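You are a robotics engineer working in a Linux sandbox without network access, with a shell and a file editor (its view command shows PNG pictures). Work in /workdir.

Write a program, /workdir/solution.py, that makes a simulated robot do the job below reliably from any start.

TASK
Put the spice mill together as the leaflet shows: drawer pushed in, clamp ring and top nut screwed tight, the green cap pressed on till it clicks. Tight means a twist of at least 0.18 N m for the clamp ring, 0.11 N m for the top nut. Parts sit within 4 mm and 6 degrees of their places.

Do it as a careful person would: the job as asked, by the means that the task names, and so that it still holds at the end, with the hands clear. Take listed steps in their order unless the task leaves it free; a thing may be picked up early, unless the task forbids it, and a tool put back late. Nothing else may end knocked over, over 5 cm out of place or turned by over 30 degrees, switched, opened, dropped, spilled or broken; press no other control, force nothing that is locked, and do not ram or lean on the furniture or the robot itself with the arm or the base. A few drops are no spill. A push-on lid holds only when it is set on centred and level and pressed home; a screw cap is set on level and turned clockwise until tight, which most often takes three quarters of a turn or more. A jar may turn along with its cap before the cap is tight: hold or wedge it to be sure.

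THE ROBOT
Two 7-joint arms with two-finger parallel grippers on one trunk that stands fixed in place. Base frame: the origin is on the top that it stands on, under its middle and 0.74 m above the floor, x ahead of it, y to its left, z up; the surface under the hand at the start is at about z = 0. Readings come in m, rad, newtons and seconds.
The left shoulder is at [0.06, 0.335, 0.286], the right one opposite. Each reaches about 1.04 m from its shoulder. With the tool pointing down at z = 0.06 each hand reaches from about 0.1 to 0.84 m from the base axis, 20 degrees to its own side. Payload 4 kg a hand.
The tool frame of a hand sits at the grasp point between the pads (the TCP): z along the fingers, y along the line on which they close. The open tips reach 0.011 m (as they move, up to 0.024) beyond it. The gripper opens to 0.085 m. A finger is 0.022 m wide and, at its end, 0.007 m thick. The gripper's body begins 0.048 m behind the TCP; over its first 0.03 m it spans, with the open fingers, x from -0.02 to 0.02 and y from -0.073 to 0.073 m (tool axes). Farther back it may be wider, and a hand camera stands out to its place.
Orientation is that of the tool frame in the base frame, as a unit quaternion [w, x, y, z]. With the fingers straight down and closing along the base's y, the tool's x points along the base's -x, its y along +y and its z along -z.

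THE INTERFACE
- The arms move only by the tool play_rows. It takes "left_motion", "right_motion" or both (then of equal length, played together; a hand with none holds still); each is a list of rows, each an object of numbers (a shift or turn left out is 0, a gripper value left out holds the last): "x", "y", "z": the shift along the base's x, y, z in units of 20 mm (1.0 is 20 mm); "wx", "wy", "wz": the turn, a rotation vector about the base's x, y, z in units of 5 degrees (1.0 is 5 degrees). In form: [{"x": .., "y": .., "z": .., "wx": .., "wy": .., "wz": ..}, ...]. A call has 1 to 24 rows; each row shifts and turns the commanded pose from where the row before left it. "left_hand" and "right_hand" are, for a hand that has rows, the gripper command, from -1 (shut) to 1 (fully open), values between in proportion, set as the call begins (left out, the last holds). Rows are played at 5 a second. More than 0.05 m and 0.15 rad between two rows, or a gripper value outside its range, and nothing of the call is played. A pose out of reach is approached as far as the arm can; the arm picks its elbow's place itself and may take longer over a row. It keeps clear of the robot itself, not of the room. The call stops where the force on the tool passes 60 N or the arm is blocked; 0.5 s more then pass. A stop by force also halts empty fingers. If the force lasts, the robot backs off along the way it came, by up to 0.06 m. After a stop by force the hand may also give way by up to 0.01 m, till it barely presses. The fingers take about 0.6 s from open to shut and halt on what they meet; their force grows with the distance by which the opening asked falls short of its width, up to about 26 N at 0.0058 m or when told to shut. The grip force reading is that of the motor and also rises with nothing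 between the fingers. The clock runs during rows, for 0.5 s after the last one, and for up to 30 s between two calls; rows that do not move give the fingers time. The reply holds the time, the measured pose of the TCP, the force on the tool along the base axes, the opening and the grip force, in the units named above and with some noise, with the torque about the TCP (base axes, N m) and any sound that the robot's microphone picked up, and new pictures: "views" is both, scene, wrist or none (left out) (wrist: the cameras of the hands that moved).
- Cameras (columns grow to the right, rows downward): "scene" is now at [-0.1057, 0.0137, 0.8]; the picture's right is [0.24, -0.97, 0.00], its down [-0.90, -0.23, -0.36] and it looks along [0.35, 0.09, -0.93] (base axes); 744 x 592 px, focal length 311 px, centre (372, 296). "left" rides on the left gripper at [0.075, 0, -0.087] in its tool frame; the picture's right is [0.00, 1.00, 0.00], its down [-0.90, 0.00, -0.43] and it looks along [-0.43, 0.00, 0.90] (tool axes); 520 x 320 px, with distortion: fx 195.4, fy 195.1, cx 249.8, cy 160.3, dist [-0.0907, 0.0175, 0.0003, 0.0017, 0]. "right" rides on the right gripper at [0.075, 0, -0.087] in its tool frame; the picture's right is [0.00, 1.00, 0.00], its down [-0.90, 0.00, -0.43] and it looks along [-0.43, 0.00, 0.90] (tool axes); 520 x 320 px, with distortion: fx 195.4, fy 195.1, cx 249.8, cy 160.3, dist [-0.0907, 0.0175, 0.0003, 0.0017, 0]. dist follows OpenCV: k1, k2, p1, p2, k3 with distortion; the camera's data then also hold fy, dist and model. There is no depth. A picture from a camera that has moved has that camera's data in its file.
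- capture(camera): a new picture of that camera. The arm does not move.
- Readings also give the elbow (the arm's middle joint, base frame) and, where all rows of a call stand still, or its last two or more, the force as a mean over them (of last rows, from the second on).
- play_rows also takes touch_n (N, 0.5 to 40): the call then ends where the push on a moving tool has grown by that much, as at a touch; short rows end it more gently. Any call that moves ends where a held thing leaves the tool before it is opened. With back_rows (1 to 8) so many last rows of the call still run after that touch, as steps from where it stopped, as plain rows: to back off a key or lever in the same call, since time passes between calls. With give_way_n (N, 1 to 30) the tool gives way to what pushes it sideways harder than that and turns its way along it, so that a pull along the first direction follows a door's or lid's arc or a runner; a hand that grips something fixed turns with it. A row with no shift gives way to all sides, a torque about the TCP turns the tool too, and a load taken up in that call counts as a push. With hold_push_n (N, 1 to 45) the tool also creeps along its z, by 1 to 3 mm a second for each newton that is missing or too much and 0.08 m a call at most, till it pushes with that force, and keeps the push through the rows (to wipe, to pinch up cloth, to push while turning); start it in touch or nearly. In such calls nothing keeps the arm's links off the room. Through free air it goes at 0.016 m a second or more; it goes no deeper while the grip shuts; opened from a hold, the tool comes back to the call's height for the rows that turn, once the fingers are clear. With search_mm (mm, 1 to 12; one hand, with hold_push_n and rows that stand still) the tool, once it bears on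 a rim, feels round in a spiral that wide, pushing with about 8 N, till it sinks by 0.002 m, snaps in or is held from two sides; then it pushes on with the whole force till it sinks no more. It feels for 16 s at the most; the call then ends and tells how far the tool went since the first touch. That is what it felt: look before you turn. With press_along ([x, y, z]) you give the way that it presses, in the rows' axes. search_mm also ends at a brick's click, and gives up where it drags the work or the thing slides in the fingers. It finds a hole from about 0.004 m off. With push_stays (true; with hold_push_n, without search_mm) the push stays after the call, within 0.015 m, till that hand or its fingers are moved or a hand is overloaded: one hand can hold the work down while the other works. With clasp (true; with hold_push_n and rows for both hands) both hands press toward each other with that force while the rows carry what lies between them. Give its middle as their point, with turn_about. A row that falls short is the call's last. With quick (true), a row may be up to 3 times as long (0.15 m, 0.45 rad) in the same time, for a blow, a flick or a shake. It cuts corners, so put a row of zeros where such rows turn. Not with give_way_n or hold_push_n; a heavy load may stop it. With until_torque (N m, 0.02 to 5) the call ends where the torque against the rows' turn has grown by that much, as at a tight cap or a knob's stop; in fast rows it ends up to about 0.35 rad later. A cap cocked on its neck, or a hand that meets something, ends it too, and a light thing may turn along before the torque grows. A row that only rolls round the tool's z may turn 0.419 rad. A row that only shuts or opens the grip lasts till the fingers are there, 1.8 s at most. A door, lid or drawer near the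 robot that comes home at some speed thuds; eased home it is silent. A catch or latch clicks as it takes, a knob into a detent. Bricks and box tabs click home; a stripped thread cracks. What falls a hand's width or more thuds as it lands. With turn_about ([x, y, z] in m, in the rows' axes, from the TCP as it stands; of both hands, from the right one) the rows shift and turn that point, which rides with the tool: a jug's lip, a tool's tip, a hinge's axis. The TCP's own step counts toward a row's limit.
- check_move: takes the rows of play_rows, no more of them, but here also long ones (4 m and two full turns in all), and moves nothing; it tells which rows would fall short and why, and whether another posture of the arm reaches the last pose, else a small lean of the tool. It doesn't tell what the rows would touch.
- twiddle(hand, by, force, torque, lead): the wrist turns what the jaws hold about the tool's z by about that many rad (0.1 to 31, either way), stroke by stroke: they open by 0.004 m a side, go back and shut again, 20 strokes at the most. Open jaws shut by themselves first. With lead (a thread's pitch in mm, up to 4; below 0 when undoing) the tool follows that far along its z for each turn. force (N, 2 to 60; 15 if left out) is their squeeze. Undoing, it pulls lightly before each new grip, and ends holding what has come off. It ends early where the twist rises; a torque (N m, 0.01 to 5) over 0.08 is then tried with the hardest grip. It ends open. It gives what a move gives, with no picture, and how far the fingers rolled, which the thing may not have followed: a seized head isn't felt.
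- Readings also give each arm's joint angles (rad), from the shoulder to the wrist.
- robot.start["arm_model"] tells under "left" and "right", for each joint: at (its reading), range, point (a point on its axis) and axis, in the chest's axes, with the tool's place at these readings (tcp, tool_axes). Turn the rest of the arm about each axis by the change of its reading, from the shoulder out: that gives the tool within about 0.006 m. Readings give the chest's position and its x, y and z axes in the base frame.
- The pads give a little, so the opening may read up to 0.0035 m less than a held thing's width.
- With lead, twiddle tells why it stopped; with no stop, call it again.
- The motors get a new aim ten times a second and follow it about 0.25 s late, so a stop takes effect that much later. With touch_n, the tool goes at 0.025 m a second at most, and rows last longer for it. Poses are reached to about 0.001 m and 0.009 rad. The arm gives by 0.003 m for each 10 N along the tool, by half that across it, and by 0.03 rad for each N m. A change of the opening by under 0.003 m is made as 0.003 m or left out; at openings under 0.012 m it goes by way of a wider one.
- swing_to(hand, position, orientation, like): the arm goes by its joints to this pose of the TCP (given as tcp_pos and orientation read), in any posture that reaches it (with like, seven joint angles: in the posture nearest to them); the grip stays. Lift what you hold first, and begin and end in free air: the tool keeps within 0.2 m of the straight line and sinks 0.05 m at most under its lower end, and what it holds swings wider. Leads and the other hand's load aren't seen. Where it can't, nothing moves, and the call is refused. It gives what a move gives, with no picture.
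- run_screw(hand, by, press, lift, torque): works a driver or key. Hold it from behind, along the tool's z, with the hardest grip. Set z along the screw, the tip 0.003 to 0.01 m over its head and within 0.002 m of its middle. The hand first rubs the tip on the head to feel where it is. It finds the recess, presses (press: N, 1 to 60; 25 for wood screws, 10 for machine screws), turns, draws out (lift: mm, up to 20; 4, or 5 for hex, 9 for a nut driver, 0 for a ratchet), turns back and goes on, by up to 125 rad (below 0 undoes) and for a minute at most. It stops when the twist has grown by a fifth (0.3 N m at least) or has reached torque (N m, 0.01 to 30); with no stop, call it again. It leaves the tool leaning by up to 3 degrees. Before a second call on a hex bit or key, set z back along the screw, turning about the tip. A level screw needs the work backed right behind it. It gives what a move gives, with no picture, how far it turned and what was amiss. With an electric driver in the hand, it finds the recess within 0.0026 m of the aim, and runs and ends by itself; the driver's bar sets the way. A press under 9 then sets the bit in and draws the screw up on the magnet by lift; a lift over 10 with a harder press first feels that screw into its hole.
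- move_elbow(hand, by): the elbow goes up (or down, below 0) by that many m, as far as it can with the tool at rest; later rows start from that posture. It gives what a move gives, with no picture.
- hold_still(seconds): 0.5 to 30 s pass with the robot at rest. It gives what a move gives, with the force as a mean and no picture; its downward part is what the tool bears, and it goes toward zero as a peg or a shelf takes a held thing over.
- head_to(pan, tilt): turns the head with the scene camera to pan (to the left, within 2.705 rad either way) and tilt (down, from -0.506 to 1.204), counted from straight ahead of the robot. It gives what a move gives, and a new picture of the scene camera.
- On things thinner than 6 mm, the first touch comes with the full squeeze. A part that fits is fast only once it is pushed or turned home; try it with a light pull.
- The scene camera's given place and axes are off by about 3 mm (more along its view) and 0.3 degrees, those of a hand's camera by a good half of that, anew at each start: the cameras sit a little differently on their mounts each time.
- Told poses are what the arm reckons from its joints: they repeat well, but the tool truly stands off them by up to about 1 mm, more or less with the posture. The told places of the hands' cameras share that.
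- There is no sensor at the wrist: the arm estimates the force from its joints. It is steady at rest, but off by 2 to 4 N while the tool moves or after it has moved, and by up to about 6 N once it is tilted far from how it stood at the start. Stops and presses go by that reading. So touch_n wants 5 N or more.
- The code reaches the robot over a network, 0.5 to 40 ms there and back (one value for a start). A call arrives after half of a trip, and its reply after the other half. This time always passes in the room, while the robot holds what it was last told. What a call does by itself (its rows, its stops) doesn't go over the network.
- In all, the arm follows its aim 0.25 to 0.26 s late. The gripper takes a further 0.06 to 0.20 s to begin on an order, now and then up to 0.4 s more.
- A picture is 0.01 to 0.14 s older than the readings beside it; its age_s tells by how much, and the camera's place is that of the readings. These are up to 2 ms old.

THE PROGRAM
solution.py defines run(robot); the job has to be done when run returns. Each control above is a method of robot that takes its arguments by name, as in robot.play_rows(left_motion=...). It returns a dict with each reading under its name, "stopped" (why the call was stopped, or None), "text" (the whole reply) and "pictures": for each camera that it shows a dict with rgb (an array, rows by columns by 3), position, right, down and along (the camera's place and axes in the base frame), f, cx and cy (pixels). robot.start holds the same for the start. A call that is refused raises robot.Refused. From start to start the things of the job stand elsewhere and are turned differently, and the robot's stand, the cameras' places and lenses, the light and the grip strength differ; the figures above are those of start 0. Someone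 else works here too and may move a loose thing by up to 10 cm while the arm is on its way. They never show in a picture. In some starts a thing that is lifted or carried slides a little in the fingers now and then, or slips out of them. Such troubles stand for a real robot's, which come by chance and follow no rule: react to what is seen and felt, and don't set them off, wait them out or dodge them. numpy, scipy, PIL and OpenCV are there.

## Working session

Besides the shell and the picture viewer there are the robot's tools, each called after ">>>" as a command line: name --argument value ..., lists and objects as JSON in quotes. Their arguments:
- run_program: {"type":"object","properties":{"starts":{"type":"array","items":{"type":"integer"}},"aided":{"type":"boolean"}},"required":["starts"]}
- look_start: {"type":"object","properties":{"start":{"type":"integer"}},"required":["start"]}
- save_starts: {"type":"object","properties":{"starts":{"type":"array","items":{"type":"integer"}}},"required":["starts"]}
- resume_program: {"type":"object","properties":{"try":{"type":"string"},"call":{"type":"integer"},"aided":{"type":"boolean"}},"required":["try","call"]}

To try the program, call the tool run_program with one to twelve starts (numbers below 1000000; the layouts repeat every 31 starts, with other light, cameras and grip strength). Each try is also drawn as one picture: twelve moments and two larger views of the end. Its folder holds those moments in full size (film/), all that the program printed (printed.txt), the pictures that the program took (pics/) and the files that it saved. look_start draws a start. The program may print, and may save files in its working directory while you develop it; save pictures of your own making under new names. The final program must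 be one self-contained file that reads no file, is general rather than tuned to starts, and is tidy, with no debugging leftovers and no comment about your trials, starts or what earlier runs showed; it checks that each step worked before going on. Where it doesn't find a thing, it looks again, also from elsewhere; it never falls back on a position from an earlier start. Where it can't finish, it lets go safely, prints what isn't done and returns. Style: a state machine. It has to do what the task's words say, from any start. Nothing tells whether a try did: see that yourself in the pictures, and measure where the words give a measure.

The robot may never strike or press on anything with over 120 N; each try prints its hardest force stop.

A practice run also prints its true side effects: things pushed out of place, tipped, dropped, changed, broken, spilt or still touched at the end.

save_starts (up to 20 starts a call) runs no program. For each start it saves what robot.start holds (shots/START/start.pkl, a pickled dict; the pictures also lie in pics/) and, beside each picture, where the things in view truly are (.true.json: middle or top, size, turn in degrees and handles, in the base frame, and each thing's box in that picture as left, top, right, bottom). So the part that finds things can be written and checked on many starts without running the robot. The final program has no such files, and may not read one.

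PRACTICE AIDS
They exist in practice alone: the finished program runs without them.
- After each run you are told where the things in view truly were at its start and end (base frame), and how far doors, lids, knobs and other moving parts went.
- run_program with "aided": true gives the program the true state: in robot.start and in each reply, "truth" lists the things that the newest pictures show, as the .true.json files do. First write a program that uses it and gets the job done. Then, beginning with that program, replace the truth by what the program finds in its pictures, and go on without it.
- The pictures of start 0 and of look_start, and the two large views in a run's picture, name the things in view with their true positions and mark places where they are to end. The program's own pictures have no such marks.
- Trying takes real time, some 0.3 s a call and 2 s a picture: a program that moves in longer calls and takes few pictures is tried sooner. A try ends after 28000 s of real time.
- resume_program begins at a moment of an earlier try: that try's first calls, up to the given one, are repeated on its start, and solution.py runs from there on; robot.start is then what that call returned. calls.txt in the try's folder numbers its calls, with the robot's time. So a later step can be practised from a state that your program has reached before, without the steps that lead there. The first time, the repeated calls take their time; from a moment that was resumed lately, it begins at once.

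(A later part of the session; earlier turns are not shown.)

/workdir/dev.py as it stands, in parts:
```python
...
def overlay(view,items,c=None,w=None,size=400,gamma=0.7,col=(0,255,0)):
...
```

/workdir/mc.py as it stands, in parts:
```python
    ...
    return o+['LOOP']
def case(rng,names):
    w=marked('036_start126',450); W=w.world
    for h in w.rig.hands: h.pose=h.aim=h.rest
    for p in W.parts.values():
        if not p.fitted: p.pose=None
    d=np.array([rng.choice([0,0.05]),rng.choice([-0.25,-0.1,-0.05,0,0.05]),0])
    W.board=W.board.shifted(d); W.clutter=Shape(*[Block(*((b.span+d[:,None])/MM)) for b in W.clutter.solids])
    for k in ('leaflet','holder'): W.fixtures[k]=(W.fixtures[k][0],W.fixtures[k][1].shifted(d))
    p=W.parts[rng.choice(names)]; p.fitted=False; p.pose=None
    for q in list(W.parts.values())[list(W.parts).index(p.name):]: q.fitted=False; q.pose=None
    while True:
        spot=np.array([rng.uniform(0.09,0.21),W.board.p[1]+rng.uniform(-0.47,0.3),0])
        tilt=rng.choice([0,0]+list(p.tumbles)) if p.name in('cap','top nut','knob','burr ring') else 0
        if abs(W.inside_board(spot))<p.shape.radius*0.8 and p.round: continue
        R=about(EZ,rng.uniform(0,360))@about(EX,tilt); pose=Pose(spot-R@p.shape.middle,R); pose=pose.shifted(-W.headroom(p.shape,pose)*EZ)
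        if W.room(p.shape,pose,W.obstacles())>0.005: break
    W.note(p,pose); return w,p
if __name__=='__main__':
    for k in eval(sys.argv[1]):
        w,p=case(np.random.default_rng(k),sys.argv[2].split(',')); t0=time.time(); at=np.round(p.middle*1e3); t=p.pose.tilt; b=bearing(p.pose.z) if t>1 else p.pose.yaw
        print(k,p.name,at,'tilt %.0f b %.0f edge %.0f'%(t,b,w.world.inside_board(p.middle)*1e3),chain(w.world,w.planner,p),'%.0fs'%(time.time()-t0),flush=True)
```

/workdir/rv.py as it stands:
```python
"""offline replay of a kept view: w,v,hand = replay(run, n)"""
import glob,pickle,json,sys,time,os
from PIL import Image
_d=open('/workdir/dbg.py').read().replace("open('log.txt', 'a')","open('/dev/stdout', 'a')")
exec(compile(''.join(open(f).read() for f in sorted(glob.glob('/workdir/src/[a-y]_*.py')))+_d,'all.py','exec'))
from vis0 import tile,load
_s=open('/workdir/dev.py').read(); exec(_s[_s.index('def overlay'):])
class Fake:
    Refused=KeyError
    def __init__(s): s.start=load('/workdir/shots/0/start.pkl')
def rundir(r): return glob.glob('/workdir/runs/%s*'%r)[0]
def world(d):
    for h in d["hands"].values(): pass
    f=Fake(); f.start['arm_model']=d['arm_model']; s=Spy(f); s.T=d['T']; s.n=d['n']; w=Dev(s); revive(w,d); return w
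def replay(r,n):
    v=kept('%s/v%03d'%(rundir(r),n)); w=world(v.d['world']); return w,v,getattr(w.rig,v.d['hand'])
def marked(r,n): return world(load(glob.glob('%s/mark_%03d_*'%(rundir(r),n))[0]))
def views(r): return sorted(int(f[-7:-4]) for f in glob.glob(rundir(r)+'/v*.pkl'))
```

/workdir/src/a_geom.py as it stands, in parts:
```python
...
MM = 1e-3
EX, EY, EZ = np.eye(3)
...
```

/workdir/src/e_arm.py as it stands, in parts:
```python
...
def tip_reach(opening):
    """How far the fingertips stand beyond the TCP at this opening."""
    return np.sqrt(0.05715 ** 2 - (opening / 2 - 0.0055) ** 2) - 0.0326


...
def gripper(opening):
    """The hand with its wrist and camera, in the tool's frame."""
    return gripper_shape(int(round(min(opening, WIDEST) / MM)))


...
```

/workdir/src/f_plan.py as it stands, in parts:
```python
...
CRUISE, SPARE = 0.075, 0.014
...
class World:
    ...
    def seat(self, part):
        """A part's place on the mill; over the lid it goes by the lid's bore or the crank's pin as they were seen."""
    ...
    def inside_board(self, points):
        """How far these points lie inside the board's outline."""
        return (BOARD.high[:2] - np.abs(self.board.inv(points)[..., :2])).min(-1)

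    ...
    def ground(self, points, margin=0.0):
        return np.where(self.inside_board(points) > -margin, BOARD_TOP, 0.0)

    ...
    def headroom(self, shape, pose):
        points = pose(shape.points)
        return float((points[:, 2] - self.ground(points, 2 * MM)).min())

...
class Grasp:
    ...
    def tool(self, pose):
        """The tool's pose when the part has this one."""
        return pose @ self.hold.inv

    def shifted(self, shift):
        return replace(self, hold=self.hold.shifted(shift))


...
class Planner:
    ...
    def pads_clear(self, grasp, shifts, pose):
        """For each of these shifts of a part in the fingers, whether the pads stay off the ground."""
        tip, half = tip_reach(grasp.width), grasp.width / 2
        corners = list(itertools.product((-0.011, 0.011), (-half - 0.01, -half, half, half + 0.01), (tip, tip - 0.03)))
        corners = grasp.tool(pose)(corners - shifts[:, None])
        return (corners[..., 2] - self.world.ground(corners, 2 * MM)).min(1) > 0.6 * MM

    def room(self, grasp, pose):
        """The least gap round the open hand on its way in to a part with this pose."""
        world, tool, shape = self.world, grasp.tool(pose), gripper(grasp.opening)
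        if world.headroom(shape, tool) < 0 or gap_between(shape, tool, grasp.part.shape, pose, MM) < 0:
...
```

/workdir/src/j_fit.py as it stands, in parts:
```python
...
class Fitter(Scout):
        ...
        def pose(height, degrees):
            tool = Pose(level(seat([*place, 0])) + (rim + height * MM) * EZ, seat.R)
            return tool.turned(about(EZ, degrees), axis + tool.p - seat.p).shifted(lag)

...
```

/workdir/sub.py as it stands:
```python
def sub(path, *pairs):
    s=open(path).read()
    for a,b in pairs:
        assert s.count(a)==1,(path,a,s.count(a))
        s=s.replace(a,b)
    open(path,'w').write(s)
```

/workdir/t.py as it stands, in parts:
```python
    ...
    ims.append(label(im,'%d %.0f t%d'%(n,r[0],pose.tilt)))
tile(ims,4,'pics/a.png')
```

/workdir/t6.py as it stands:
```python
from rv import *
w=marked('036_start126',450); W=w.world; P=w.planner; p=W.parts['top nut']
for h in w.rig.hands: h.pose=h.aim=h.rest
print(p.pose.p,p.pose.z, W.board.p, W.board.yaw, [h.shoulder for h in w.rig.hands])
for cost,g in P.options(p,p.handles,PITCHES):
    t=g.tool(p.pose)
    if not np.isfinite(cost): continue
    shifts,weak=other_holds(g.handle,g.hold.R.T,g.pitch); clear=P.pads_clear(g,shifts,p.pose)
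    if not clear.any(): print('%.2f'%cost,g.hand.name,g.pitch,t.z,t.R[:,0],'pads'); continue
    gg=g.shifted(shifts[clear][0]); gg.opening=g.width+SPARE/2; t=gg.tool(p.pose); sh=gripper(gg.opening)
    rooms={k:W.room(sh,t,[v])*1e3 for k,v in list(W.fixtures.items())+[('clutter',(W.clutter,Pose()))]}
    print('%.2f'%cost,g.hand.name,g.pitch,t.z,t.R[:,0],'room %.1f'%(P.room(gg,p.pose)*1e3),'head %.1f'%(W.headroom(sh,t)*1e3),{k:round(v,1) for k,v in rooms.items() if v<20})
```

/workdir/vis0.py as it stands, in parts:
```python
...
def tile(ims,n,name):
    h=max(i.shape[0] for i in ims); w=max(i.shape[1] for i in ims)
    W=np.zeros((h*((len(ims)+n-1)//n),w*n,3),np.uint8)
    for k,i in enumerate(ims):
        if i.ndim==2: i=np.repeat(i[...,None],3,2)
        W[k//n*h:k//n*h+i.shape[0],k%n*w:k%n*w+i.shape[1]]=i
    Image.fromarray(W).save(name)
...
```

```bash
cd /workdir && sed -i "s/sys.argv\[2\].split(',')/NAMES_/; s/^if __name__=='__main__':/NAMES_=['cap','top nut','knob','burr ring','crank','lock collar','clamp ring','cap','top nut','knob']\nif __name__=='__main__':/" mc.py && time ./both mc.py "range(0,40)" "range(40,80)"
```

```text
0 lock collar [178.  70.   4.] tilt 0 b -23 edge -22 [] 0s
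1 cap [141. 239.  18.] tilt 0 b -162 edge -9 [] 0s
2 top nut [162. 112.   9.] tilt 180 b -70 edge -37 ['l135>105', 'l60>30'] 9s
3 top nut [ 186. -150.   20.] tilt 0 b 34 edge -13 [] 0s
4 top nut [163.  -9.  14.] tilt 90 b -27 edge -37 ['r-75>30'] 2s
5 cap [152. -79.   7.] tilt 180 b -71 edge -48 ['r-120>105', 'r90>30'] 7s
6 lock collar [ 134. -110.    4.] tilt 0 b -5 edge -15 [] 0s
7 clamp ring [ 146. -115.    8.] tilt 0 b 100 edge -53 [] 0s
8 knob [128. 159.  13.] tilt 90 b -137 edge -71 ['r-90>90', 'l60>0'] 3s
9 knob [176. 406.  25.] tilt 90 b -119 edge 26 ['l-120>90', 'r-60>15'] 3s
10 knob [ 152. -194.   13.] tilt 0 b -57 edge -48 [] 0s
11 cap [ 162. -577.    8.] tilt 90 b -37 edge -28 ['r60>30'] 1s
12 knob [118.  68.  13.] tilt 0 b -37 edge -82 [] 0s
13 top nut [ 99. 430.  14.] tilt 90 b -89 edge -100 ['l-135>90', 'l-75>30'] 3s
14 clamp ring [174. 364.  20.] tilt 0 b -129 edge 25 ['l-30>0'] 3s
15 cap [108. 205.   8.] tilt 90 b 75 edge -92 ['r90>30'] 1s
16 top nut [ 101. -131.    8.] tilt 0 b -136 edge -98 [] 0s
17 top nut [157. -15.   8.] tilt 0 b 77 edge -43 [] 0s
18 knob [158.  48.  13.] tilt 90 b 81 edge -42 ['r60>15'] 2s
19 burr ring [176. 203.  11.] tilt 0 b 112 edge -23 [] 0s
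20 knob [105. -46.  13.] tilt 0 b 147 edge -95 ['r-15>0'] 3s
21 burr ring [ 175. -280.   23.] tilt 0 b -133 edge 19 [] 0s
22 clamp ring [101.  54.   8.] tilt 0 b 165 edge -99 ['l-15>0'] 2s
23 crank [ 192. -193.   35.] tilt 0 b 78 edge 43 [] 0s
24 cap [159. -59.  20.] tilt 90 b 113 edge 10 ['r90>30'] 1s
25 top nut [113. 164.  14.] tilt 90 b -46 edge -86 ['r-60>15'] 2s
26 lock collar [ 98. 150.   4.] tilt 0 b -67 edge -101 [] 0s
27 knob [105. -99.  13.] tilt 0 b -25 edge -45 [] 0s
28 knob [ 182. -274.   13.] tilt 90 b -72 edge -25 ['r-45>0'] 1s
29 lock collar [ 152. -394.    4.] tilt 0 b 47 edge -47 ['r-30>0'] 2s
30 cap [101.   8.   8.] tilt 90 b -168 edge -48 ['r-105>90', 'r-75>30'] 3s
31 crank [171.  65.  23.] tilt 0 b -116 edge -29 ['l0>0'] 1s
32 top nut [ 135. -350.   14.] tilt 90 b 157 edge -64 ['r-135>90', 'r60>15'] 3s
33 burr ring [ 161. -122.   18.] tilt 90 b 106 edge -39 ['r60>0'] 2s
34 top nut [119. -97.   9.] tilt 180 b 84 edge -30 ['r135>105', 'r60>30'] 7s
35 top nut [202. 280.  20.] tilt 0 b 35 edge 53 [] 0s
36 crank [ 197. -288.   35.] tilt 0 b -114 edge 48 [] 0s
37 clamp ring [ 98. 193.   8.] tilt 0 b 115 edge -51 [] 0s
38 burr ring [176.  90.  23.] tilt 0 b -24 edge 27 [] 0s
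39 knob [ 106. -163.   13.] tilt 0 b -151 edge -93 [] 0s
40 cap [173. 362.   8.] tilt 135 b 32 edge -27 ['l90>90', 'l75>30'] 3s
41 top nut [132.  95.   9.] tilt 180 b 32 edge -67 ['l135>105', 'r-75>30'] 8s
42 clamp ring [193. 188.  20.] tilt 0 b 34 edge 44 [] 0s
43 crank [117. 230.  23.] tilt 0 b 95 edge -83 ['l-45>0'] 2s
44 top nut [139. 148.   8.] tilt 0 b 58 edge -61 [] 0s
45 cap [182. 226.   8.] tilt 90 b 94 edge -18 ['NONE'] 0s
46 knob [123. 180.  13.] tilt 0 b -24 edge -77 [] 0s
47 lock collar [ 206. -102.   16.] tilt 0 b 72 edge 57 [] 0s
48 crank [152.  86.  35.] tilt 0 b -125 edge 2 [] 0s
49 top nut [137.  32.  22.] tilt 90 b 146 edge -12 ['r90>30'] 1s
50 cap [156. 401.   7.] tilt 180 b -5 edge -44 ['l135>105', 'l90>30'] 5s
51 knob [ 121. -127.   13.] tilt 0 b -77 edge -29 [] 0s
52 knob [ 152. -344.   13.] tilt 0 b -162 edge -47 ['r-45>0'] 2s
53 clamp ring [130. 120.   8.] tilt 0 b 38 edge -70 [] 0s
54 burr ring [100.  -4.  11.] tilt 0 b 31 edge -50 ['r-15>0'] 3s
55 cap [ 116. -121.    7.] tilt 180 b 87 edge -83 ['r135>105', 'r90>30'] 8s
56 burr ring [208. 209.  23.] tilt 0 b -164 edge 58 [] 0s
57 top nut [191. -87.  20.] tilt 0 b 142 edge 41 [] 0s
58 lock collar [ 107. -214.    4.] tilt 0 b 50 edge -93 [] 0s
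59 cap [ 104. -108.    7.] tilt 180 b -23 edge -95 ['r135>105', 'r90>30'] 8s
60 burr ring [ 171. -433.   11.] tilt 0 b -79 edge -34 ['r-30>0'] 1s
61 cap [171.  97.  20.] tilt 135 b 66 edge 21 ['l-135>90', 'l-75>30'] 5s
62 lock collar [ 184. -127.   16.] tilt 0 b -110 edge 34 [] 0s
63 knob [114. -10.  13.] tilt 90 b -18 edge -36 ['r-60>15'] 2s
64 top nut [ 98. -53.  14.] tilt 90 b -141 edge -102 ['l90>30'] 1s
65 lock collar [ 135. -423.    4.] tilt 0 b -21 edge -14 ['r-45>0'] 1s
66 knob [ 99. 182.  13.] tilt 90 b 80 edge -101 ['r90>90', 'r75>15'] 3s
67 lock collar [ 152. -170.    4.] tilt 0 b -145 edge -48 [] 0s
68 lock collar [171.  84.  16.] tilt 0 b -9 edge 21 [] 0s
69 clamp ring [194. 167.  20.] tilt 0 b 172 edge 44 [] 0s
70 burr ring [ 145. -289.   11.] tilt 0 b -78 edge -54 ['r-30>0'] 3s
71 crank [181.  40.  35.] tilt 0 b 74 edge -18 [] 0s
72 clamp ring [ 118. -211.    8.] tilt 0 b -102 edge -82 [] 0s
73 cap [ 94. 260.   8.] tilt 135 b -146 edge -106 ['NONE'] 0s
74 burr ring [171. 217.  23.] tilt 0 b -157 edge 22 [] 0s
75 knob [170.  78.  13.] tilt 0 b -24 edge -30 [] 0s
76 crank [172. 256.  35.] tilt 0 b 28 edge -28 ['r0>0'] 2s
77 clamp ring [119. -91.   8.] tilt 0 b 115 edge -30 [] 0s
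78 top nut [152. 246.   9.] tilt 180 b 44 edge -47 ['l135>105', 'l60>15'] 7s
79 top nut [ 201. -271.    8.] tilt 0 b 31 edge -22 [] 0s
real	1m6.586s
user	2m8.966s
sys	0m1.163s
```

```bash
cd /workdir && python3 - <<'E'
from sub import sub
sub('src/f_plan.py',("""        tip, half = tip_reach(grasp.width), grasp.width / 2
        corners = list(itertools.product((-0.011, 0.011), (-half - 0.01, -half, half, half + 0.01), (tip, tip - 0.03)))
        corners = grasp.tool(pose)(corners - shifts[:, None])
        return (corners[..., 2] - self.world.ground(corners, 2 * MM)).min(1) > 0.6 * MM
""","""        tip, half = tip_reach(grasp.width), grasp.width / 2
        points = list(itertools.product((-0.011, 0.011), (-half - 0.01, -half, half, half + 0.01), (tip, tip - 0.03)))
        if abs(self.world.inside_board(pose.p)) < 0.05:
            outline = np.vstack([gripper(grasp.width + spare).points for spare in (0, SPARE / 2)])
            points = np.vstack([points, outline[outline[:, 2] > tip - 0.025]])
        points = grasp.tool(pose)(points - shifts[:, None])
        return (points[..., 2] - self.world.ground(points, 2 * MM)).min(1) > 0.6 * MM
"""))
sub('mc.py',("        spot=np.array([rng.uniform(0.09,0.21),W.board.p[1]+rng.uniform(-0.47,0.3),0])\n","""        spot=np.array([rng.uniform(0.09,0.21),W.board.p[1]+rng.uniform(-0.47,0.3),0])
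        if HARD:
            spot=np.array([rng.uniform(0.08,0.2),rng.choice([-1,1])*rng.uniform(0.22,0.42),0])
            if rng.random()<0.5: spot[0]=W.board.p[0]-0.14-rng.uniform(0.8,1.6)*p.shape.radius
"""),("def case(","HARD=True\ndef case("),("rng.choice([0,0]+list(p.tumbles))","rng.choice([0,90]+list(p.tumbles))"),
("if abs(W.inside_board(spot))<p.shape.radius*0.8 and p.round: continue","if abs(W.inside_board(spot))<p.shape.radius*0.7 and p.round: continue"),
("pose=pose.shifted(-W.headroom(p.shape,pose)*EZ)\n","pose=pose.shifted(-W.headroom(p.shape,pose)*EZ)\n        if W.inside_board(spot)<0 and pose(p.shape.points)[:,2].min()>0.002: continue\n"))
E
python3 t6.py | head -20; time ./both mc.py "range(100,150)" "range(150,200)" | grep -v "\[\] 0s"
```

```text
[ 0.1 -0.3  0. ] [-1. -0. -0.] [ 0.3  0.1 -0. ] -0.003293566359871353 [array([0.1, 0.3, 0.3]), array([ 0.1, -0.3,  0.3])]
1.05 right -135 [-0.7 -0.  -0.7] [ 0.7  0.  -0.7] room 14.1 head 2.2 {'right arm': np.float64(14.1)}
1.08 right -135 [-0.7  0.2 -0.7] [ 0.7  0.2 -0.7] room 10.4 head 1.4 {'right arm': np.float64(10.4), 'clutter': np.float64(18.6)}
1.08 right -135 [-0.7 -0.2 -0.7] [ 0.7 -0.2 -0.7] room 13.6 head 1.5 {'right arm': np.float64(13.6)}
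1.15 left -105 [-0.2 -0.  -1. ] [ 1.   0.  -0.2] room 2.0 head 1.8 {'right arm': np.float64(2.0)}
1.15 left 105 [-0.2 -0.  -1. ] [-1.  -0.   0.2] room -22.5 head 1.8 {'right arm': np.float64(-22.5)}
1.16 left -105 [-0.2 -0.3 -0.9] [ 1.  -0.  -0.2] room 8.2 head 2.2 {'right arm': np.float64(8.2)}
1.18 left 105 [-0.2 -0.3 -0.9] [-1.   0.   0.2] room 4.4 head 2.2 {'right arm': np.float64(4.4)}
1.22 right -120 [-0.5 -0.2 -0.8] [ 0.9 -0.1 -0.5] room 14.1 head 1.7 {'right arm': np.float64(14.1)}
1.30 right -150 [-0.9 -0.  -0.5] [ 0.5  0.  -0.9] room -1000.0 head -27.2 {'right arm': np.float64(12.8)}
1.32 right -150 [-0.9  0.1 -0.5] [ 0.5  0.2 -0.8] room -1000.0 head -24.0 {'right arm': np.float64(11.5), 'clutter': np.float64(14.2)}
1.32 left -90 [ 0.  0. -1.] [1. 0. 0.] room -43.8 head 8.7 {'right arm': np.float64(-43.8)}
1.32 left 90 [ 0.  0. -1.] [-1. -0. -0.] room -49.8 head 8.7 {'right arm': np.float64(-49.8)}
1.32 right -150 [-0.8 -0.2 -0.5] [ 0.5 -0.2 -0.8] room -1000.0 head -25.0 {'right arm': np.float64(13.1)}
1.34 left -120 [-0.5 -0.2 -0.8] [ 0.9 -0.1 -0.5] room 14.1 head 1.7 {'right arm': np.float64(14.1)}
1.45 left 120 [-0.5 -0.2 -0.8] [-0.9  0.1  0.5] room 14.1 head 1.7 {'right arm': np.float64(14.1)}
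1.49 left 90 [ 0.  -0.3 -1. ] [-1. -0. -0.] room -10.8 head 3.5 {'right arm': np.float64(-10.8)}
1.49 left -90 [ 0.  -0.3 -1. ] [1. 0. 0.] room -2.5 head 3.5 {'right arm': np.float64(-2.5)}
1.57 left -135 [-0.7 -0.2 -0.7] [ 0.7 -0.2 -0.7] room 13.6 head 1.5 {'right arm': np.float64(13.6)}
1.59 left -120 [-0.5 -0.  -0.9] [ 0.9  0.  -0.5] room 14.8 head 1.4 {'right arm': np.float64(14.8)}
100 top nut [ 127. -284.   14.] tilt 90 b 159 edge -72 ['NONE'] 0s
101 clamp ring [111. 238.   8.] tilt 0 b 65 edge -38 ['r-15>0'] 3s
102 lock collar [162. 313.   4.] tilt 0 b -157 edge -21 ['l-45>0'] 2s
103 cap [ 186. -241.    8.] tilt 135 b 68 edge -13 ['NONE'] 1s
104 burr ring [ 145. -371.   18.] tilt 90 b 84 edge -123 ['NONE'] 0s
105 knob [128. 261.  13.] tilt 0 b -140 edge -22 ['l-45>0'] 3s
106 crank [ 154. -248.   23.] tilt 0 b 116 edge -46 ['l0>0'] 3s
107 knob [ 120. -235.   13.] tilt 90 b -156 edge -29 ['l-105>90', 'l75>15'] 3s
108 knob [122. 235.  13.] tilt 0 b -137 edge -28 ['r-15>0'] 4s
109 burr ring [174. 259.  18.] tilt 90 b -90 edge -25 ['r-30>0'] 1s
110 clamp ring [161. 395.   8.] tilt 0 b 35 edge -38 ['l-30>0'] 2s
111 cap [ 172. -242.   20.] tilt 90 b -1 edge 23 ['r45>30'] 2s
112 cap [ 179. -413.   20.] tilt 90 b 93 edge 29 ['r-120>90', 'r45>30'] 3s
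113 cap [ 135. -250.    8.] tilt 90 b -162 edge -14 ['l-105>90', 'l75>30'] 3s
114 top nut [125. 253.  14.] tilt 90 b -61 edge -25 ['l60>15'] 2s
115 knob [ 80. 244.  13.] tilt 90 b -12 edge -119 ['l45>0'] 2s
116 lock collar [136. 340.   4.] tilt 0 b 113 edge -48 ['NONE'] 2s
117 knob [ 142. -280.   13.] tilt 0 b 65 edge -32 ['r-45>0'] 3s
118 clamp ring [185. 381.  20.] tilt 0 b 154 edge 36 ['l-30>0'] 3s
120 knob [ 149. -333.   13.] tilt 90 b -97 edge -84 ['NONE'] 1s
121 burr ring [ 89. 417.  11.] tilt 0 b 86 edge -60 ['l-45>0'] 1s
122 top nut [ 179. -321.   14.] tilt 90 b -124 edge -72 ['r-135>90', 'r-75>30'] 5s
123 lock collar [ 134. -385.    4.] tilt 0 b -133 edge -86 ['r-30>0'] 1s
124 top nut [180. 408.  14.] tilt 90 b 36 edge -20 ['l45>15'] 1s
125 top nut [168. 264.  26.] tilt 90 b -70 edge 19 ['r-60>15'] 2s
126 cap [ 95. 241.   7.] tilt 180 b 101 edge -55 ['r-120>105', 'r90>30'] 5s
127 clamp ring [ 159. -410.    8.] tilt 0 b 113 edge -41 ['r-30>0'] 1s
128 cap [122. 384.   8.] tilt 90 b 0 edge -78 ['NONE'] 0s
129 top nut [ 173. -379.   14.] tilt 90 b -120 edge -26 ['r-135>90', 'r60>30'] 5s
130 burr ring [ 174. -311.   18.] tilt 90 b -90 edge -25 ['l150>90', 'r45>0'] 4s
131 burr ring [ 90. 417.  18.] tilt 90 b 139 edge -60 ['NONE'] 1s
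133 cap [152. 268.   8.] tilt 135 b 117 edge -48 ['r150>90', 'r90>30'] 3s
134 crank [132. 228.  23.] tilt 0 b 19 edge -67 ['r0>0'] 2s
135 top nut [ 107. -257.   14.] tilt 90 b -137 edge -43 ['r-135>90', 'r-75>30'] 5s
137 knob [120. 226.  13.] tilt 90 b -39 edge -29 ['l45>15'] 2s
138 cap [184. 338.   8.] tilt 135 b -61 edge -16 ['NONE'] 1s
139 cap [194. 237.  20.] tilt 90 b -137 edge 44 ['r-75>30'] 1s
140 cap [ 184. -376.    7.] tilt 180 b -174 edge -77 ['r150>105', 'r90>30'] 7s
141 cap [139. 340.   6.] tilt 0 b -80 edge -11 ['l-45>0'] 1s
142 lock collar [ 177. -345.   16.] tilt 0 b 99 edge 27 ['r-30>0'] 4s
143 clamp ring [ 174. -369.    8.] tilt 0 b -15 edge -25 ['r-30>0'] 2s
144 burr ring [ 115. -234.   18.] tilt 90 b 89 edge -34 ['r45>0'] 1s
145 cap [ 185. -356.    8.] tilt 135 b -122 edge -58 ['r90>90', 'r45>30'] 3s
146 crank [ 134. -252.   23.] tilt 0 b 30 edge -66 ['l0>0'] 2s
147 crank [ 75. 220.  23.] tilt 0 b 20 edge -75 ['l-30>0'] 2s
148 crank [ 101. -239.   23.] tilt 0 b 159 edge -48 ['r-45>0'] 2s
149 top nut [ 125. -260.    9.] tilt 180 b 75 edge -25 ['r135>105', 'r75>30'] 6s
150 lock collar [162. 366.   4.] tilt 0 b 39 edge -75 ['l-30>0'] 2s
151 knob [ 172. -316.   13.] tilt 0 b 170 edge -28 ['r-30>0'] 3s
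152 burr ring [ 145. -378.   18.] tilt 90 b 27 edge -54 ['r45>0'] 1s
153 clamp ring [164. 410.   8.] tilt 0 b -29 edge -36 ['l-30>0'] 1s
155 knob [ 99. 409.  13.] tilt 90 b -153 edge -51 ['NONE'] 1s
156 cap [131. 245.   7.] tilt 180 b -164 edge -69 ['l135>105', 'l90>30'] 7s
157 top nut [128. 401.  14.] tilt 90 b 148 edge -21 ['NONE'] 1s
158 cap [133. 417.   7.] tilt 180 b -141 edge -16 ['NONE'] 1s
160 burr ring [120. 392.  18.] tilt 90 b -52 edge -30 ['NONE'] 1s
162 top nut [182. 418.   8.] tilt 0 b 137 edge -126 ['l-30>0'] 1s
163 cap [ 141. -321.    8.] tilt 90 b -131 edge -72 ['NONE'] 1s
164 top nut [ 101. -413.   14.] tilt 90 b -53 edge -99 ['r45>15'] 1s
165 top nut [175. 244.   9.] tilt 180 b -105 edge -25 ['l135>105', 'l60>15'] 8s
166 cap [ 190. -355.    7.] tilt 180 b -113 edge -56 ['r135>105', 'r90>30'] 6s
167 knob [173. 295.  13.] tilt 90 b 20 edge -26 ['l60>0'] 1s
168 top nut [ 131. -290.    9.] tilt 180 b 63 edge -19 ['r135>105', 'r75>30'] 5s
169 lock collar [104. 261.   4.] tilt 0 b -103 edge -95 ['l-45>0'] 2s
170 clamp ring [158. 306.   8.] tilt 0 b -100 edge -42 ['l-30>0'] 3s
171 cap [188. 330.   8.] tilt 90 b 126 edge -38 ['r105>90', 'l-75>30'] 3s
172 cap [137. 294.   8.] tilt 90 b -144 edge -13 ['NONE'] 1s
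173 cap [165. 293.   6.] tilt 0 b 119 edge -34 ['r-15>0'] 5s
174 cap [191. 232.  20.] tilt 90 b -160 edge 41 ['r75>30'] 2s
175 cap [ 173. -406.    7.] tilt 180 b 134 edge -57 ['r135>105', 'r90>30'] 5s
178 top nut [ 149. -290.    8.] tilt 0 b -23 edge -50 ['r-45>0'] 3s
179 top nut [176. 248.  14.] tilt 90 b -106 edge -23 ['NONE'] 1s
180 lock collar [ 109. -256.    4.] tilt 0 b -71 edge -40 ['r-45>0'] 4s
181 knob [180. 240.  13.] tilt 90 b 117 edge -20 ['l-120>90', 'l-60>15'] 3s
182 cap [ 175. -278.    8.] tilt 90 b 150 edge -25 ['l90>30'] 1s
183 knob [173. 369.  13.] tilt 90 b 37 edge -27 ['l45>15'] 1s
184 burr ring [126. 267.  18.] tilt 90 b 165 edge -23 ['r-105>90', 'r-60>15'] 5s
185 knob [130. 256.  13.] tilt 90 b -5 edge -19 ['l45>0'] 2s
186 cap [137. 411.   8.] tilt 135 b -133 edge -12 ['NONE'] 1s
188 knob [167. 307.  13.] tilt 0 b -127 edge -15 ['l-45>0'] 2s
189 top nut [189. 226.  26.] tilt 90 b -68 edge 39 ['l60>0'] 2s
190 cap [ 151. -398.    8.] tilt 135 b 178 edge -49 ['l-150>105', 'l90>30'] 3s
191 top nut [ 153. -416.   14.] tilt 90 b 4 edge -168 ['r60>30'] 1s
192 cap [186. 350.   8.] tilt 90 b 10 edge -13 ['l45>30'] 1s
193 top nut [ 181. -329.    9.] tilt 180 b -171 edge -18 ['r135>105', 'r60>30'] 5s
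194 knob [180. 411.  13.] tilt 90 b 61 edge -19 ['l45>15'] 1s
195 top nut [ 129. -254.   14.] tilt 90 b 140 edge -20 ['NONE'] 0s
196 burr ring [ 127. -223.   18.] tilt 90 b -103 edge -23 ['r-120>90', 'l75>15'] 3s
197 top nut [119. 397.   9.] tilt 180 b -87 edge -81 ['l135>105', 'l60>30'] 4s
198 knob [ 157. -370.   13.] tilt 90 b 55 edge -72 ['l-30>0'] 1s
199 knob [ 100. -414.   13.] tilt 0 b -6 edge -116 ['r-45>0'] 1s
real	1m56.440s
user	3m40.850s
sys	0m2.258s
```

```bash
cd /workdir && cat src/c_view.py; sed -n '/^def overlay/,$p' dev.py
```

```text
# ----------------------------------------------------------------------------
# Pictures and fitting shapes to them
# ----------------------------------------------------------------------------

INDEPENDENT_EDGES = 60
GAMMA = 2.2


def edge_directions(rgb):
    """A picture's gradients as doubled angles, with a length of nearly 1 on a clear edge."""
    gx, gy = (cv2.Sobel(rgb, cv2.CV_32F, *d, scale=1 / 8) for d in ((1, 0), (0, 1)))
    xx, yy, xy = (gx * gx).sum(2), (gy * gy).sum(2), (gx * gy).sum(2)
    return np.dstack([xx - yy, 2 * xy]) / (xx + yy + (0.05 * (rgb.mean(2) + 25)) ** 2)[..., None]


class View:
    """A picture with its camera's pose, and the things known to be in its way."""

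    def __init__(self, picture, camera=None):
        self.light = cv2.GaussianBlur(np.asarray(picture['rgb'], np.float32) ** GAMMA, (0, 0), 0.6)
        self.rgb = self.light ** (1 / GAMMA)
        self.size = np.array(self.rgb.shape[1::-1])
        self.camera = camera or told_camera(picture)
        self.focal = np.array([picture['f'], picture.get('fy', picture['f'])])
        self.centre = np.array([picture['cx'], picture['cy']])
        self.dist = np.asarray(picture.get('dist', np.zeros(5)), float)
        self.clear = np.ones(self.rgb.shape[:2], bool)
        self.screens = []
        self.tool = None
        self.white = None
        self.likenesses = {}
        self.directions = edge_directions(self.rgb)

    def pixels(self, points):
        local = (np.asarray(points) - self.camera.p) @ self.camera.R
        depth = np.maximum(local[..., 2], 1e-4)
        x, y = np.clip(local[..., 0] / depth, -3, 3), np.clip(local[..., 1] / depth, -3, 3)
        k1, k2, p1, p2, k3 = self.dist
        r2 = x * x + y * y
        scale = 1 + r2 * (k1 + r2 * (k2 + r2 * k3))
        bent = np.stack([x * scale + 2 * p1 * x * y + p2 * (r2 + 2 * x * x),
                         y * scale + p1 * (r2 + 2 * y * y) + 2 * p2 * x * y], -1)
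        return bent * self.focal + self.centre

    def covered(self, bodies):
        """The pixels that these convex bodies, each given by its corners, cover."""
        covered = np.zeros(self.clear.shape, np.uint8)
        for corners in bodies:
            ahead = corners[(corners - self.camera.p) @ self.camera.z > 0.01]
            if len(ahead) > 2:
                cv2.fillConvexPoly(covered, cv2.convexHull(np.round(self.pixels(ahead)).astype(np.int32)), 1)
        return cv2.dilate(covered, np.ones((3, 3), np.uint8)) > 0

    def masked(self, bodies):
        """This picture without what the bodies cover."""
        view = copy.copy(self)
        view.clear, view.screens = self.clear & ~self.covered(bodies), []
        return view

    def shows(self, uv, border=2):
        inside = ((uv >= border) & (uv <= self.size - 1 - border)).all(-1)
        return inside & self.lookup(self.clear, uv)

    def lookup(self, image, uv):
        cell = np.clip(uv + 0.5, 0, self.size - 1).astype(int)
        return image[cell[..., 1], cell[..., 0]]

    @staticmethod
    def sample(image, uv):
        uv = np.asarray(uv, np.float32)
        return cv2.remap(image, uv[..., 0], uv[..., 1], cv2.INTER_LINEAR, borderMode=cv2.BORDER_REPLICATE)

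    def metres_per_pixel(self, point):
        return float(np.linalg.norm(point - self.camera.p) / self.focal[0])

    def unscreened(self, points):
        free = np.ones(len(points), bool)
        for shape, pose in self.screens:
            back = pose.inv
            free &= ~shape.hides(back(points), back(self.camera.p))
        return free

    def edges(self, shape, pose, pitch=2.5):
        """The shape's edges that this picture should show, about `pitch` pixels apart."""
        middle = pose(shape.middle)
        spacing = max(pitch * self.metres_per_pixel(middle), shape.radius / 30)
        points, tangents = shape.edges(pose.inv(self.camera.p), spacing)
        placed = pose(points)
        keep = self.shows(self.pixels(placed)) & self.unscreened(placed)
        return points[keep], tangents[keep]

    def normals(self, points, tangents):
        uv = self.pixels(points)
        run = unit(self.pixels(points + 0.1 * MM * tangents) - uv)
        return uv, np.column_stack([-run[:, 1], run[:, 0]])

    def nearest_edges(self, uv, normals, reach):
        """For each pixel, how far along its normal the likeliest edge lies, and how clear it is."""
        offsets = np.arange(-np.ceil(2 * reach) - 1.5, np.ceil(2 * reach) + 1.6, 0.5)
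        line = uv[:, None] + offsets[:, None] * normals[:, None]
        side = np.column_stack([normals[:, 1], -normals[:, 0]])[:, None]
        light = sum(self.sample(self.light, line + k * side) for k in (-1, 0, 1)) / 3
        tone = light ** (1 / GAMMA)
        slope = np.linalg.norm(light[:, 2:] - light[:, :-2], axis=2)
        contrast = np.linalg.norm(tone[:, 2:] - tone[:, :-2], axis=2) / (tone[:, 1:-1].mean(2) + 40)
        before, here, after = slope[:, :-2], slope[:, 1:-1], slope[:, 2:]
        clarity = contrast[:, 1:-1] ** 2 / (contrast[:, 1:-1] ** 2 + 0.06 ** 2)
        clarity *= (here >= before) & (here > after)
        places = offsets[2:-2] + 0.25 * (after - before) / np.maximum(2 * here - before - after, 1e-6)
        best = np.argmax(clarity * np.exp(-0.5 * (offsets[2:-2] / reach) ** 2), axis=1)
        rows = np.arange(len(uv))
        return np.where(clarity[rows, best] > 0, places[rows, best], 0), clarity[rows, best]

    def agreement(self, uv, normals):
        """How well the picture's gradients line up with these normals, from -1 to 1."""
        found = self.lookup(self.directions, uv)
        nx, ny = normals[..., 0], normals[..., 1]
        return found[..., 0] * (nx * nx - ny * ny) + found[..., 1] * 2 * nx * ny

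    def ridges(self):
        """For each pixel, exactly where the edge next to it runs."""
        slope = np.log(1 + sum(cv2.Sobel(self.light, cv2.CV_32F, *d) ** 2 for d in ((1, 0), (0, 1))).sum(2))
        half = np.arctan2(self.directions[..., 1], self.directions[..., 0]) / 2
        here, across = np.dstack(np.meshgrid(*map(np.arange, self.size))), np.dstack([np.cos(half), np.sin(half)])
        ahead, behind = self.sample(slope, here + across), self.sample(slope, here - across)
        return here + across * np.clip((ahead - behind) / np.maximum(4 * slope - 2 * (ahead + behind), 1e-3), -3, 3)[..., None]

    def exactness(self, shape, pose, shifts):
        """For each shift of a shape, how much of its edges is seen to a fraction of a pixel, less what is missing."""
        points, tangents = self.edges(shape, pose, 1.3)
        if len(points) < 8:
            return np.zeros(len(shifts))
        uv, normals = self.normals(pose(points), tangents @ pose.R.T)
        offsets = uv - uv[:, None]
        across = np.einsum('ijk,ik->ij', offsets, normals)
        outline = np.minimum(across.max(1), -across.min(1)) < 0.6
        middle = pose(shape.middle)
        uv = uv + (self.pixels(middle + shifts) - self.pixels(middle))[:, None]
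        gap = ((self.lookup(self.ridges, uv) - uv) * normals).sum(2)
        seen = np.maximum(self.agreement(uv, normals), 0) ** 1.5 * np.exp(-0.5 * (gap / 0.55) ** 2)
        return (seen - np.where(outline, 0.4, 0.12)) @ (2 / np.exp(-0.8 * (offsets ** 2).sum(2)).sum(1))

    def matches(self, colour):
        """For each pixel, how like this colour it is, from 0 to 1."""
        tone = np.log((self.rgb + 8) / (self.white + 8))
        chroma, wanted = tone[..., :2] - tone[..., 1:], np.array([colour.red, colour.yellow])
        strength = np.clip(chroma @ wanted / (wanted @ wanted), 0.6, 1.5)
        leeway = 0.04 + 0.12 * length(wanted) + 0.05 * np.clip(-tone[..., 1], 0, 1.5)
        like = np.exp(-0.5 * (np.linalg.norm(chroma - strength[..., None] * wanted, axis=2) / leeway) ** 2)
        return (like * np.clip(-tone[..., 1] / colour.dark, 0, 1) ** 2 if colour.dark else like).astype(np.float32)

    def likeness(self, colour):
        """For each pixel, how much of this colour there is within two pixels of it; any colour will do for None."""
        if colour not in self.likenesses:
            like = cv2.medianBlur(self.matches(colour), 3) if colour else np.ones(self.clear.shape, np.float32)
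            self.likenesses[colour] = cv2.dilate(like, cv2.getStructuringElement(cv2.MORPH_ELLIPSE, (5, 5)))
        return self.likenesses[colour]

    def nearness(self, uv):
        """For each pixel, how near it is to one of these, from 0 to 1."""
        blank = np.ones(self.clear.shape, np.uint8)
        blank[tuple(np.round(uv[self.shows(uv)]).astype(int).T[::-1])] = 0
        return np.exp(-0.5 * (np.minimum(cv2.distanceTransform(blank, cv2.DIST_L2, 3), 9) / 1.8) ** 2)


def told_camera(picture):
    axes = np.column_stack([picture['right'], picture['down'], picture['along']])
    return Pose(picture['position'], Rotation.from_matrix(axes).as_matrix())


def freedom(shift, degrees, axes=None):
    """How far a fit may stray: mm along and degrees about each of these axes."""
    axes = np.eye(3) if axes is None else axes
    spread = np.concatenate([np.broadcast_to(shift, 3) * MM, np.radians(np.broadcast_to(degrees, 3))])
    return np.kron(np.eye(2), axes.T) / spread[:, None]


@dataclass
class Fit:
    pose: Pose
    support: float = 0.0
    samples: int = 0


def ranked(fits):
    return sorted(fits, key=lambda fit: -fit.support)


def fit_shape(shape, guess, views, prior, reaches=(3, 2, 1.2, 0.8), carriers=None, colour=None):
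    """Pulls a shape's edges onto those of its colour in the views, held back by the prior.

    With carriers, the pose is counted from each view's own carrier (the hand that holds the thing).
    """
    pose, support, count = guess, 0.0, 0
    carriers = carriers or [Pose()] * len(views)
    for stage, reach in enumerate(reaches):
        if stage % 2 == 0:
            edges = [view.edges(shape, carrier @ pose) for view, carrier in zip(views, carriers)]
        middle = pose(shape.middle)
        rows, gaps, weights, shares = [], [], [], []
        for view, carrier, (points, tangents) in zip(views, carriers, edges):
            if len(points) < 4:
                continue
            placed = carrier(pose(points))
            uv, normals = view.normals(placed, tangents @ (carrier.R @ pose.R).T)
            gap, clarity = view.nearest_edges(uv, normals, reach)
            pull = np.column_stack([((view.pixels(placed + 0.1 * MM * axis) - uv) * normals).sum(1)
                                    for axis in carrier.R.T]) / (0.1 * MM)
            rows.append(np.hstack([pull, np.cross(pose(points) - middle, pull)]))
            gaps.append(gap)
            weights.append(clarity * view.lookup(view.likeness(colour), uv))
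            shares.append(np.full(len(gap), min(1, INDEPENDENT_EDGES / len(gap))))
        if not rows:
            return Fit(guess)
        rows, gaps, weights = np.vstack(rows), np.concatenate(gaps), np.concatenate(weights)
        strayed = np.concatenate([middle - guess(shape.middle), turn_between(guess.R, pose.R)])
        step = np.zeros(6)
        for _ in range(4):
            trust = np.concatenate(shares) * weights / (1 + ((gaps - rows @ step) / (0.6 * reach)) ** 2) ** 2
            step = np.linalg.solve(rows.T @ (rows * trust[:, None]) + prior.T @ prior,
                                   rows.T @ (trust * gaps) - prior.T @ prior @ strayed)
        pose = pose.turned(turn(step[3:]), middle).shifted(step[:3])
        support, count = float(np.mean(weights * np.exp(-0.5 * ((gaps - rows @ step) / 0.7) ** 2))), len(gaps)
    return Fit(pose, support, count)


def grid(step, *reaches):
    """Shifts (m) on a grid of this step that reaches so many mm either way along each axis."""
    return np.array(list(itertools.product(*(np.arange(-(r // step), r // step + 0.5) * step for r in reaches)))) * MM


def sweep(shape, views, pose, shifts, colour=None):
    """How well the pictures' edges agree with a shape's at each of these shifts from a pose."""
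    middle = pose(shape.middle)
    total, count = 0.0, 1e-9
    for view in views:
        spacing = max(3 * view.metres_per_pixel(middle), shape.radius / 12)
        points, tangents = shape.edges(pose.inv(view.camera.p), spacing)
        placed = pose(points)
        normals = view.normals(placed, tangents @ pose.R.T)[1]
        uv = view.pixels(placed + shifts[:, None])
        seen = view.shows(uv) & view.unscreened(placed)
        weight = seen * view.lookup(view.likeness(colour), uv)
        total = total + (view.agreement(uv, normals) * weight).sum(1)
        count = count + 0.7 * seen.sum(1) + 0.4 * len(points)
    return total / count


def find_shape(shape, view, poses, shifts, prior, carrier=Pose(), colour=None, margin=0.0):
    """Sweeps a shape over all these poses and shifts, and gives the best fit from the likeliest of them.

    A fit that is shifted far has to beat one that is not by the margin.
    """
    def doubt(shift):
        return margin * np.minimum(1, np.linalg.norm(shift, axis=-1) / (4 * MM)) ** 2

    scores = np.array([sweep(shape, [view], carrier @ pose, shifts @ carrier.R.T, colour) for pose in poses])
    scores -= doubt(shifts)
    fits = []
    while len(fits) < 4 and np.isfinite(scores.max()):
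        i, j = np.unravel_index(np.argmax(scores), scores.shape)
        fit = fit_shape(shape, poses[i].shifted(shifts[j]), [view], prior, (2, 1.5, 1.2, 0.8), [carrier], colour)
        fits.append((doubt(fit.pose.p - poses[i].p) - fit.support * fit.samples / (fit.samples + 15), fit))
        scores[max(0, i - 1):i + 2, np.linalg.norm(shifts - shifts[j], axis=1) < 2.5 * MM] = -np.inf
    return min(fits, key=by_cost)[1]
def overlay(view,items,c=None,w=None,size=400,gamma=0.7,col=(0,255,0)):
    c=items[0][1](items[0][0].middle) if c is None else c; w=w or items[0][0].radius*2.3
    uv=view.pixels(c); half=w/view.metres_per_pixel(c)/2/max(0.5,unit(c-view.camera.p)@view.camera.z); k=size/2/half
    M=np.array([[k,0,size/2-k*uv[0]],[0,k,size/2-k*uv[1]]])
    im=cv2.warpAffine(view.rgb,M,(size,size),flags=cv2.INTER_CUBIC); im=np.clip(im,0,255); im=(255*(im/max(60,np.percentile(im,99.5))).clip(0,1)**gamma).astype(np.uint8).copy()
    for sh,pose in items:
        P,T=view.edges(sh,pose,pitch=2)
        for u in view.pixels(pose(P))*k+M[:,2]: cv2.circle(im,(int(u[0]*16),int(u[1]*16)),12,col,-1,cv2.LINE_AA,4)
    return im
def label(im,t): cv2.putText(im,str(t),(3,14),0,0.45,(0,0,0),3); cv2.putText(im,str(t),(3,14),0,0.45,(255,255,0),1); return im
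def up(t): return None if t is None else Pose(*t)
def kept(f):
    d=load(f if f.endswith('.pkl') else f+'.pkl'); v=View.__new__(View)
    v.rgb=d['rgb'].astype(np.float32)/(64 if 'world' in d else 1); v.directions=edge_directions(v.rgb); v.light=v.rgb**GAMMA; v.size=np.array(v.rgb.shape[1::-1]); v.camera=up(d['camera']); v.tool=up(d['tool']); v.focal=d['focal']; v.centre=d['centre']; v.dist=d['dist']
    v.clear=np.unpackbits(d['clear'])[:v.size.prod()].reshape(v.rgb.shape[:2]).astype(bool); v.screens=[]; v.likenesses={}; v.white=d['world']['hands'][d['hand']][2] if 'world' in d else np.full(3,200.); v.d=d; v.name=f.split('/')[-1].replace('.pkl','')
    return v
PARTS={p.name:p for p in mill_parts()}
def full(v,items=(),gamma=0.7,k=1.5):
    im=cv2.resize((255*(v.rgb/255).clip(0,1)**gamma).astype(np.uint8),None,fx=k,fy=k,interpolation=cv2.INTER_CUBIC)
    for sh,pose in items:
        P,T=v.edges(sh,pose,pitch=2.5)
        for u in (v.pixels(pose(P))+.5)*k-.5: cv2.circle(im,(int(u[0]*16),int(u[1]*16)),9,(0,255,0),-1,cv2.LINE_AA,4)
    return label(im,getattr(v,'name',''))
```

```bash
cd /workdir && cat > t6.py <<'E'
from rv import *
ims=[]
for r,n in [('036_start126',347),('036_start126',349),('036_start133',444)]:
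    w,v,h=replay(r,n); p=w.world.parts['lock collar']
    ims.append(overlay(v,[],c=p.middle,w=0.06,size=400))
for r,n in [('036_start133',458),('036_start133',492),('036_start133',581)]:
    w,v,h=replay(r,n); p=w.world.parts['crank']
    ims.append(overlay(v,[],c=w.world.seat(p).p,w=0.2,size=400))
tile(ims,3,'pics/a.png')
E
python3 t6.py
```

```text
(no output)
```

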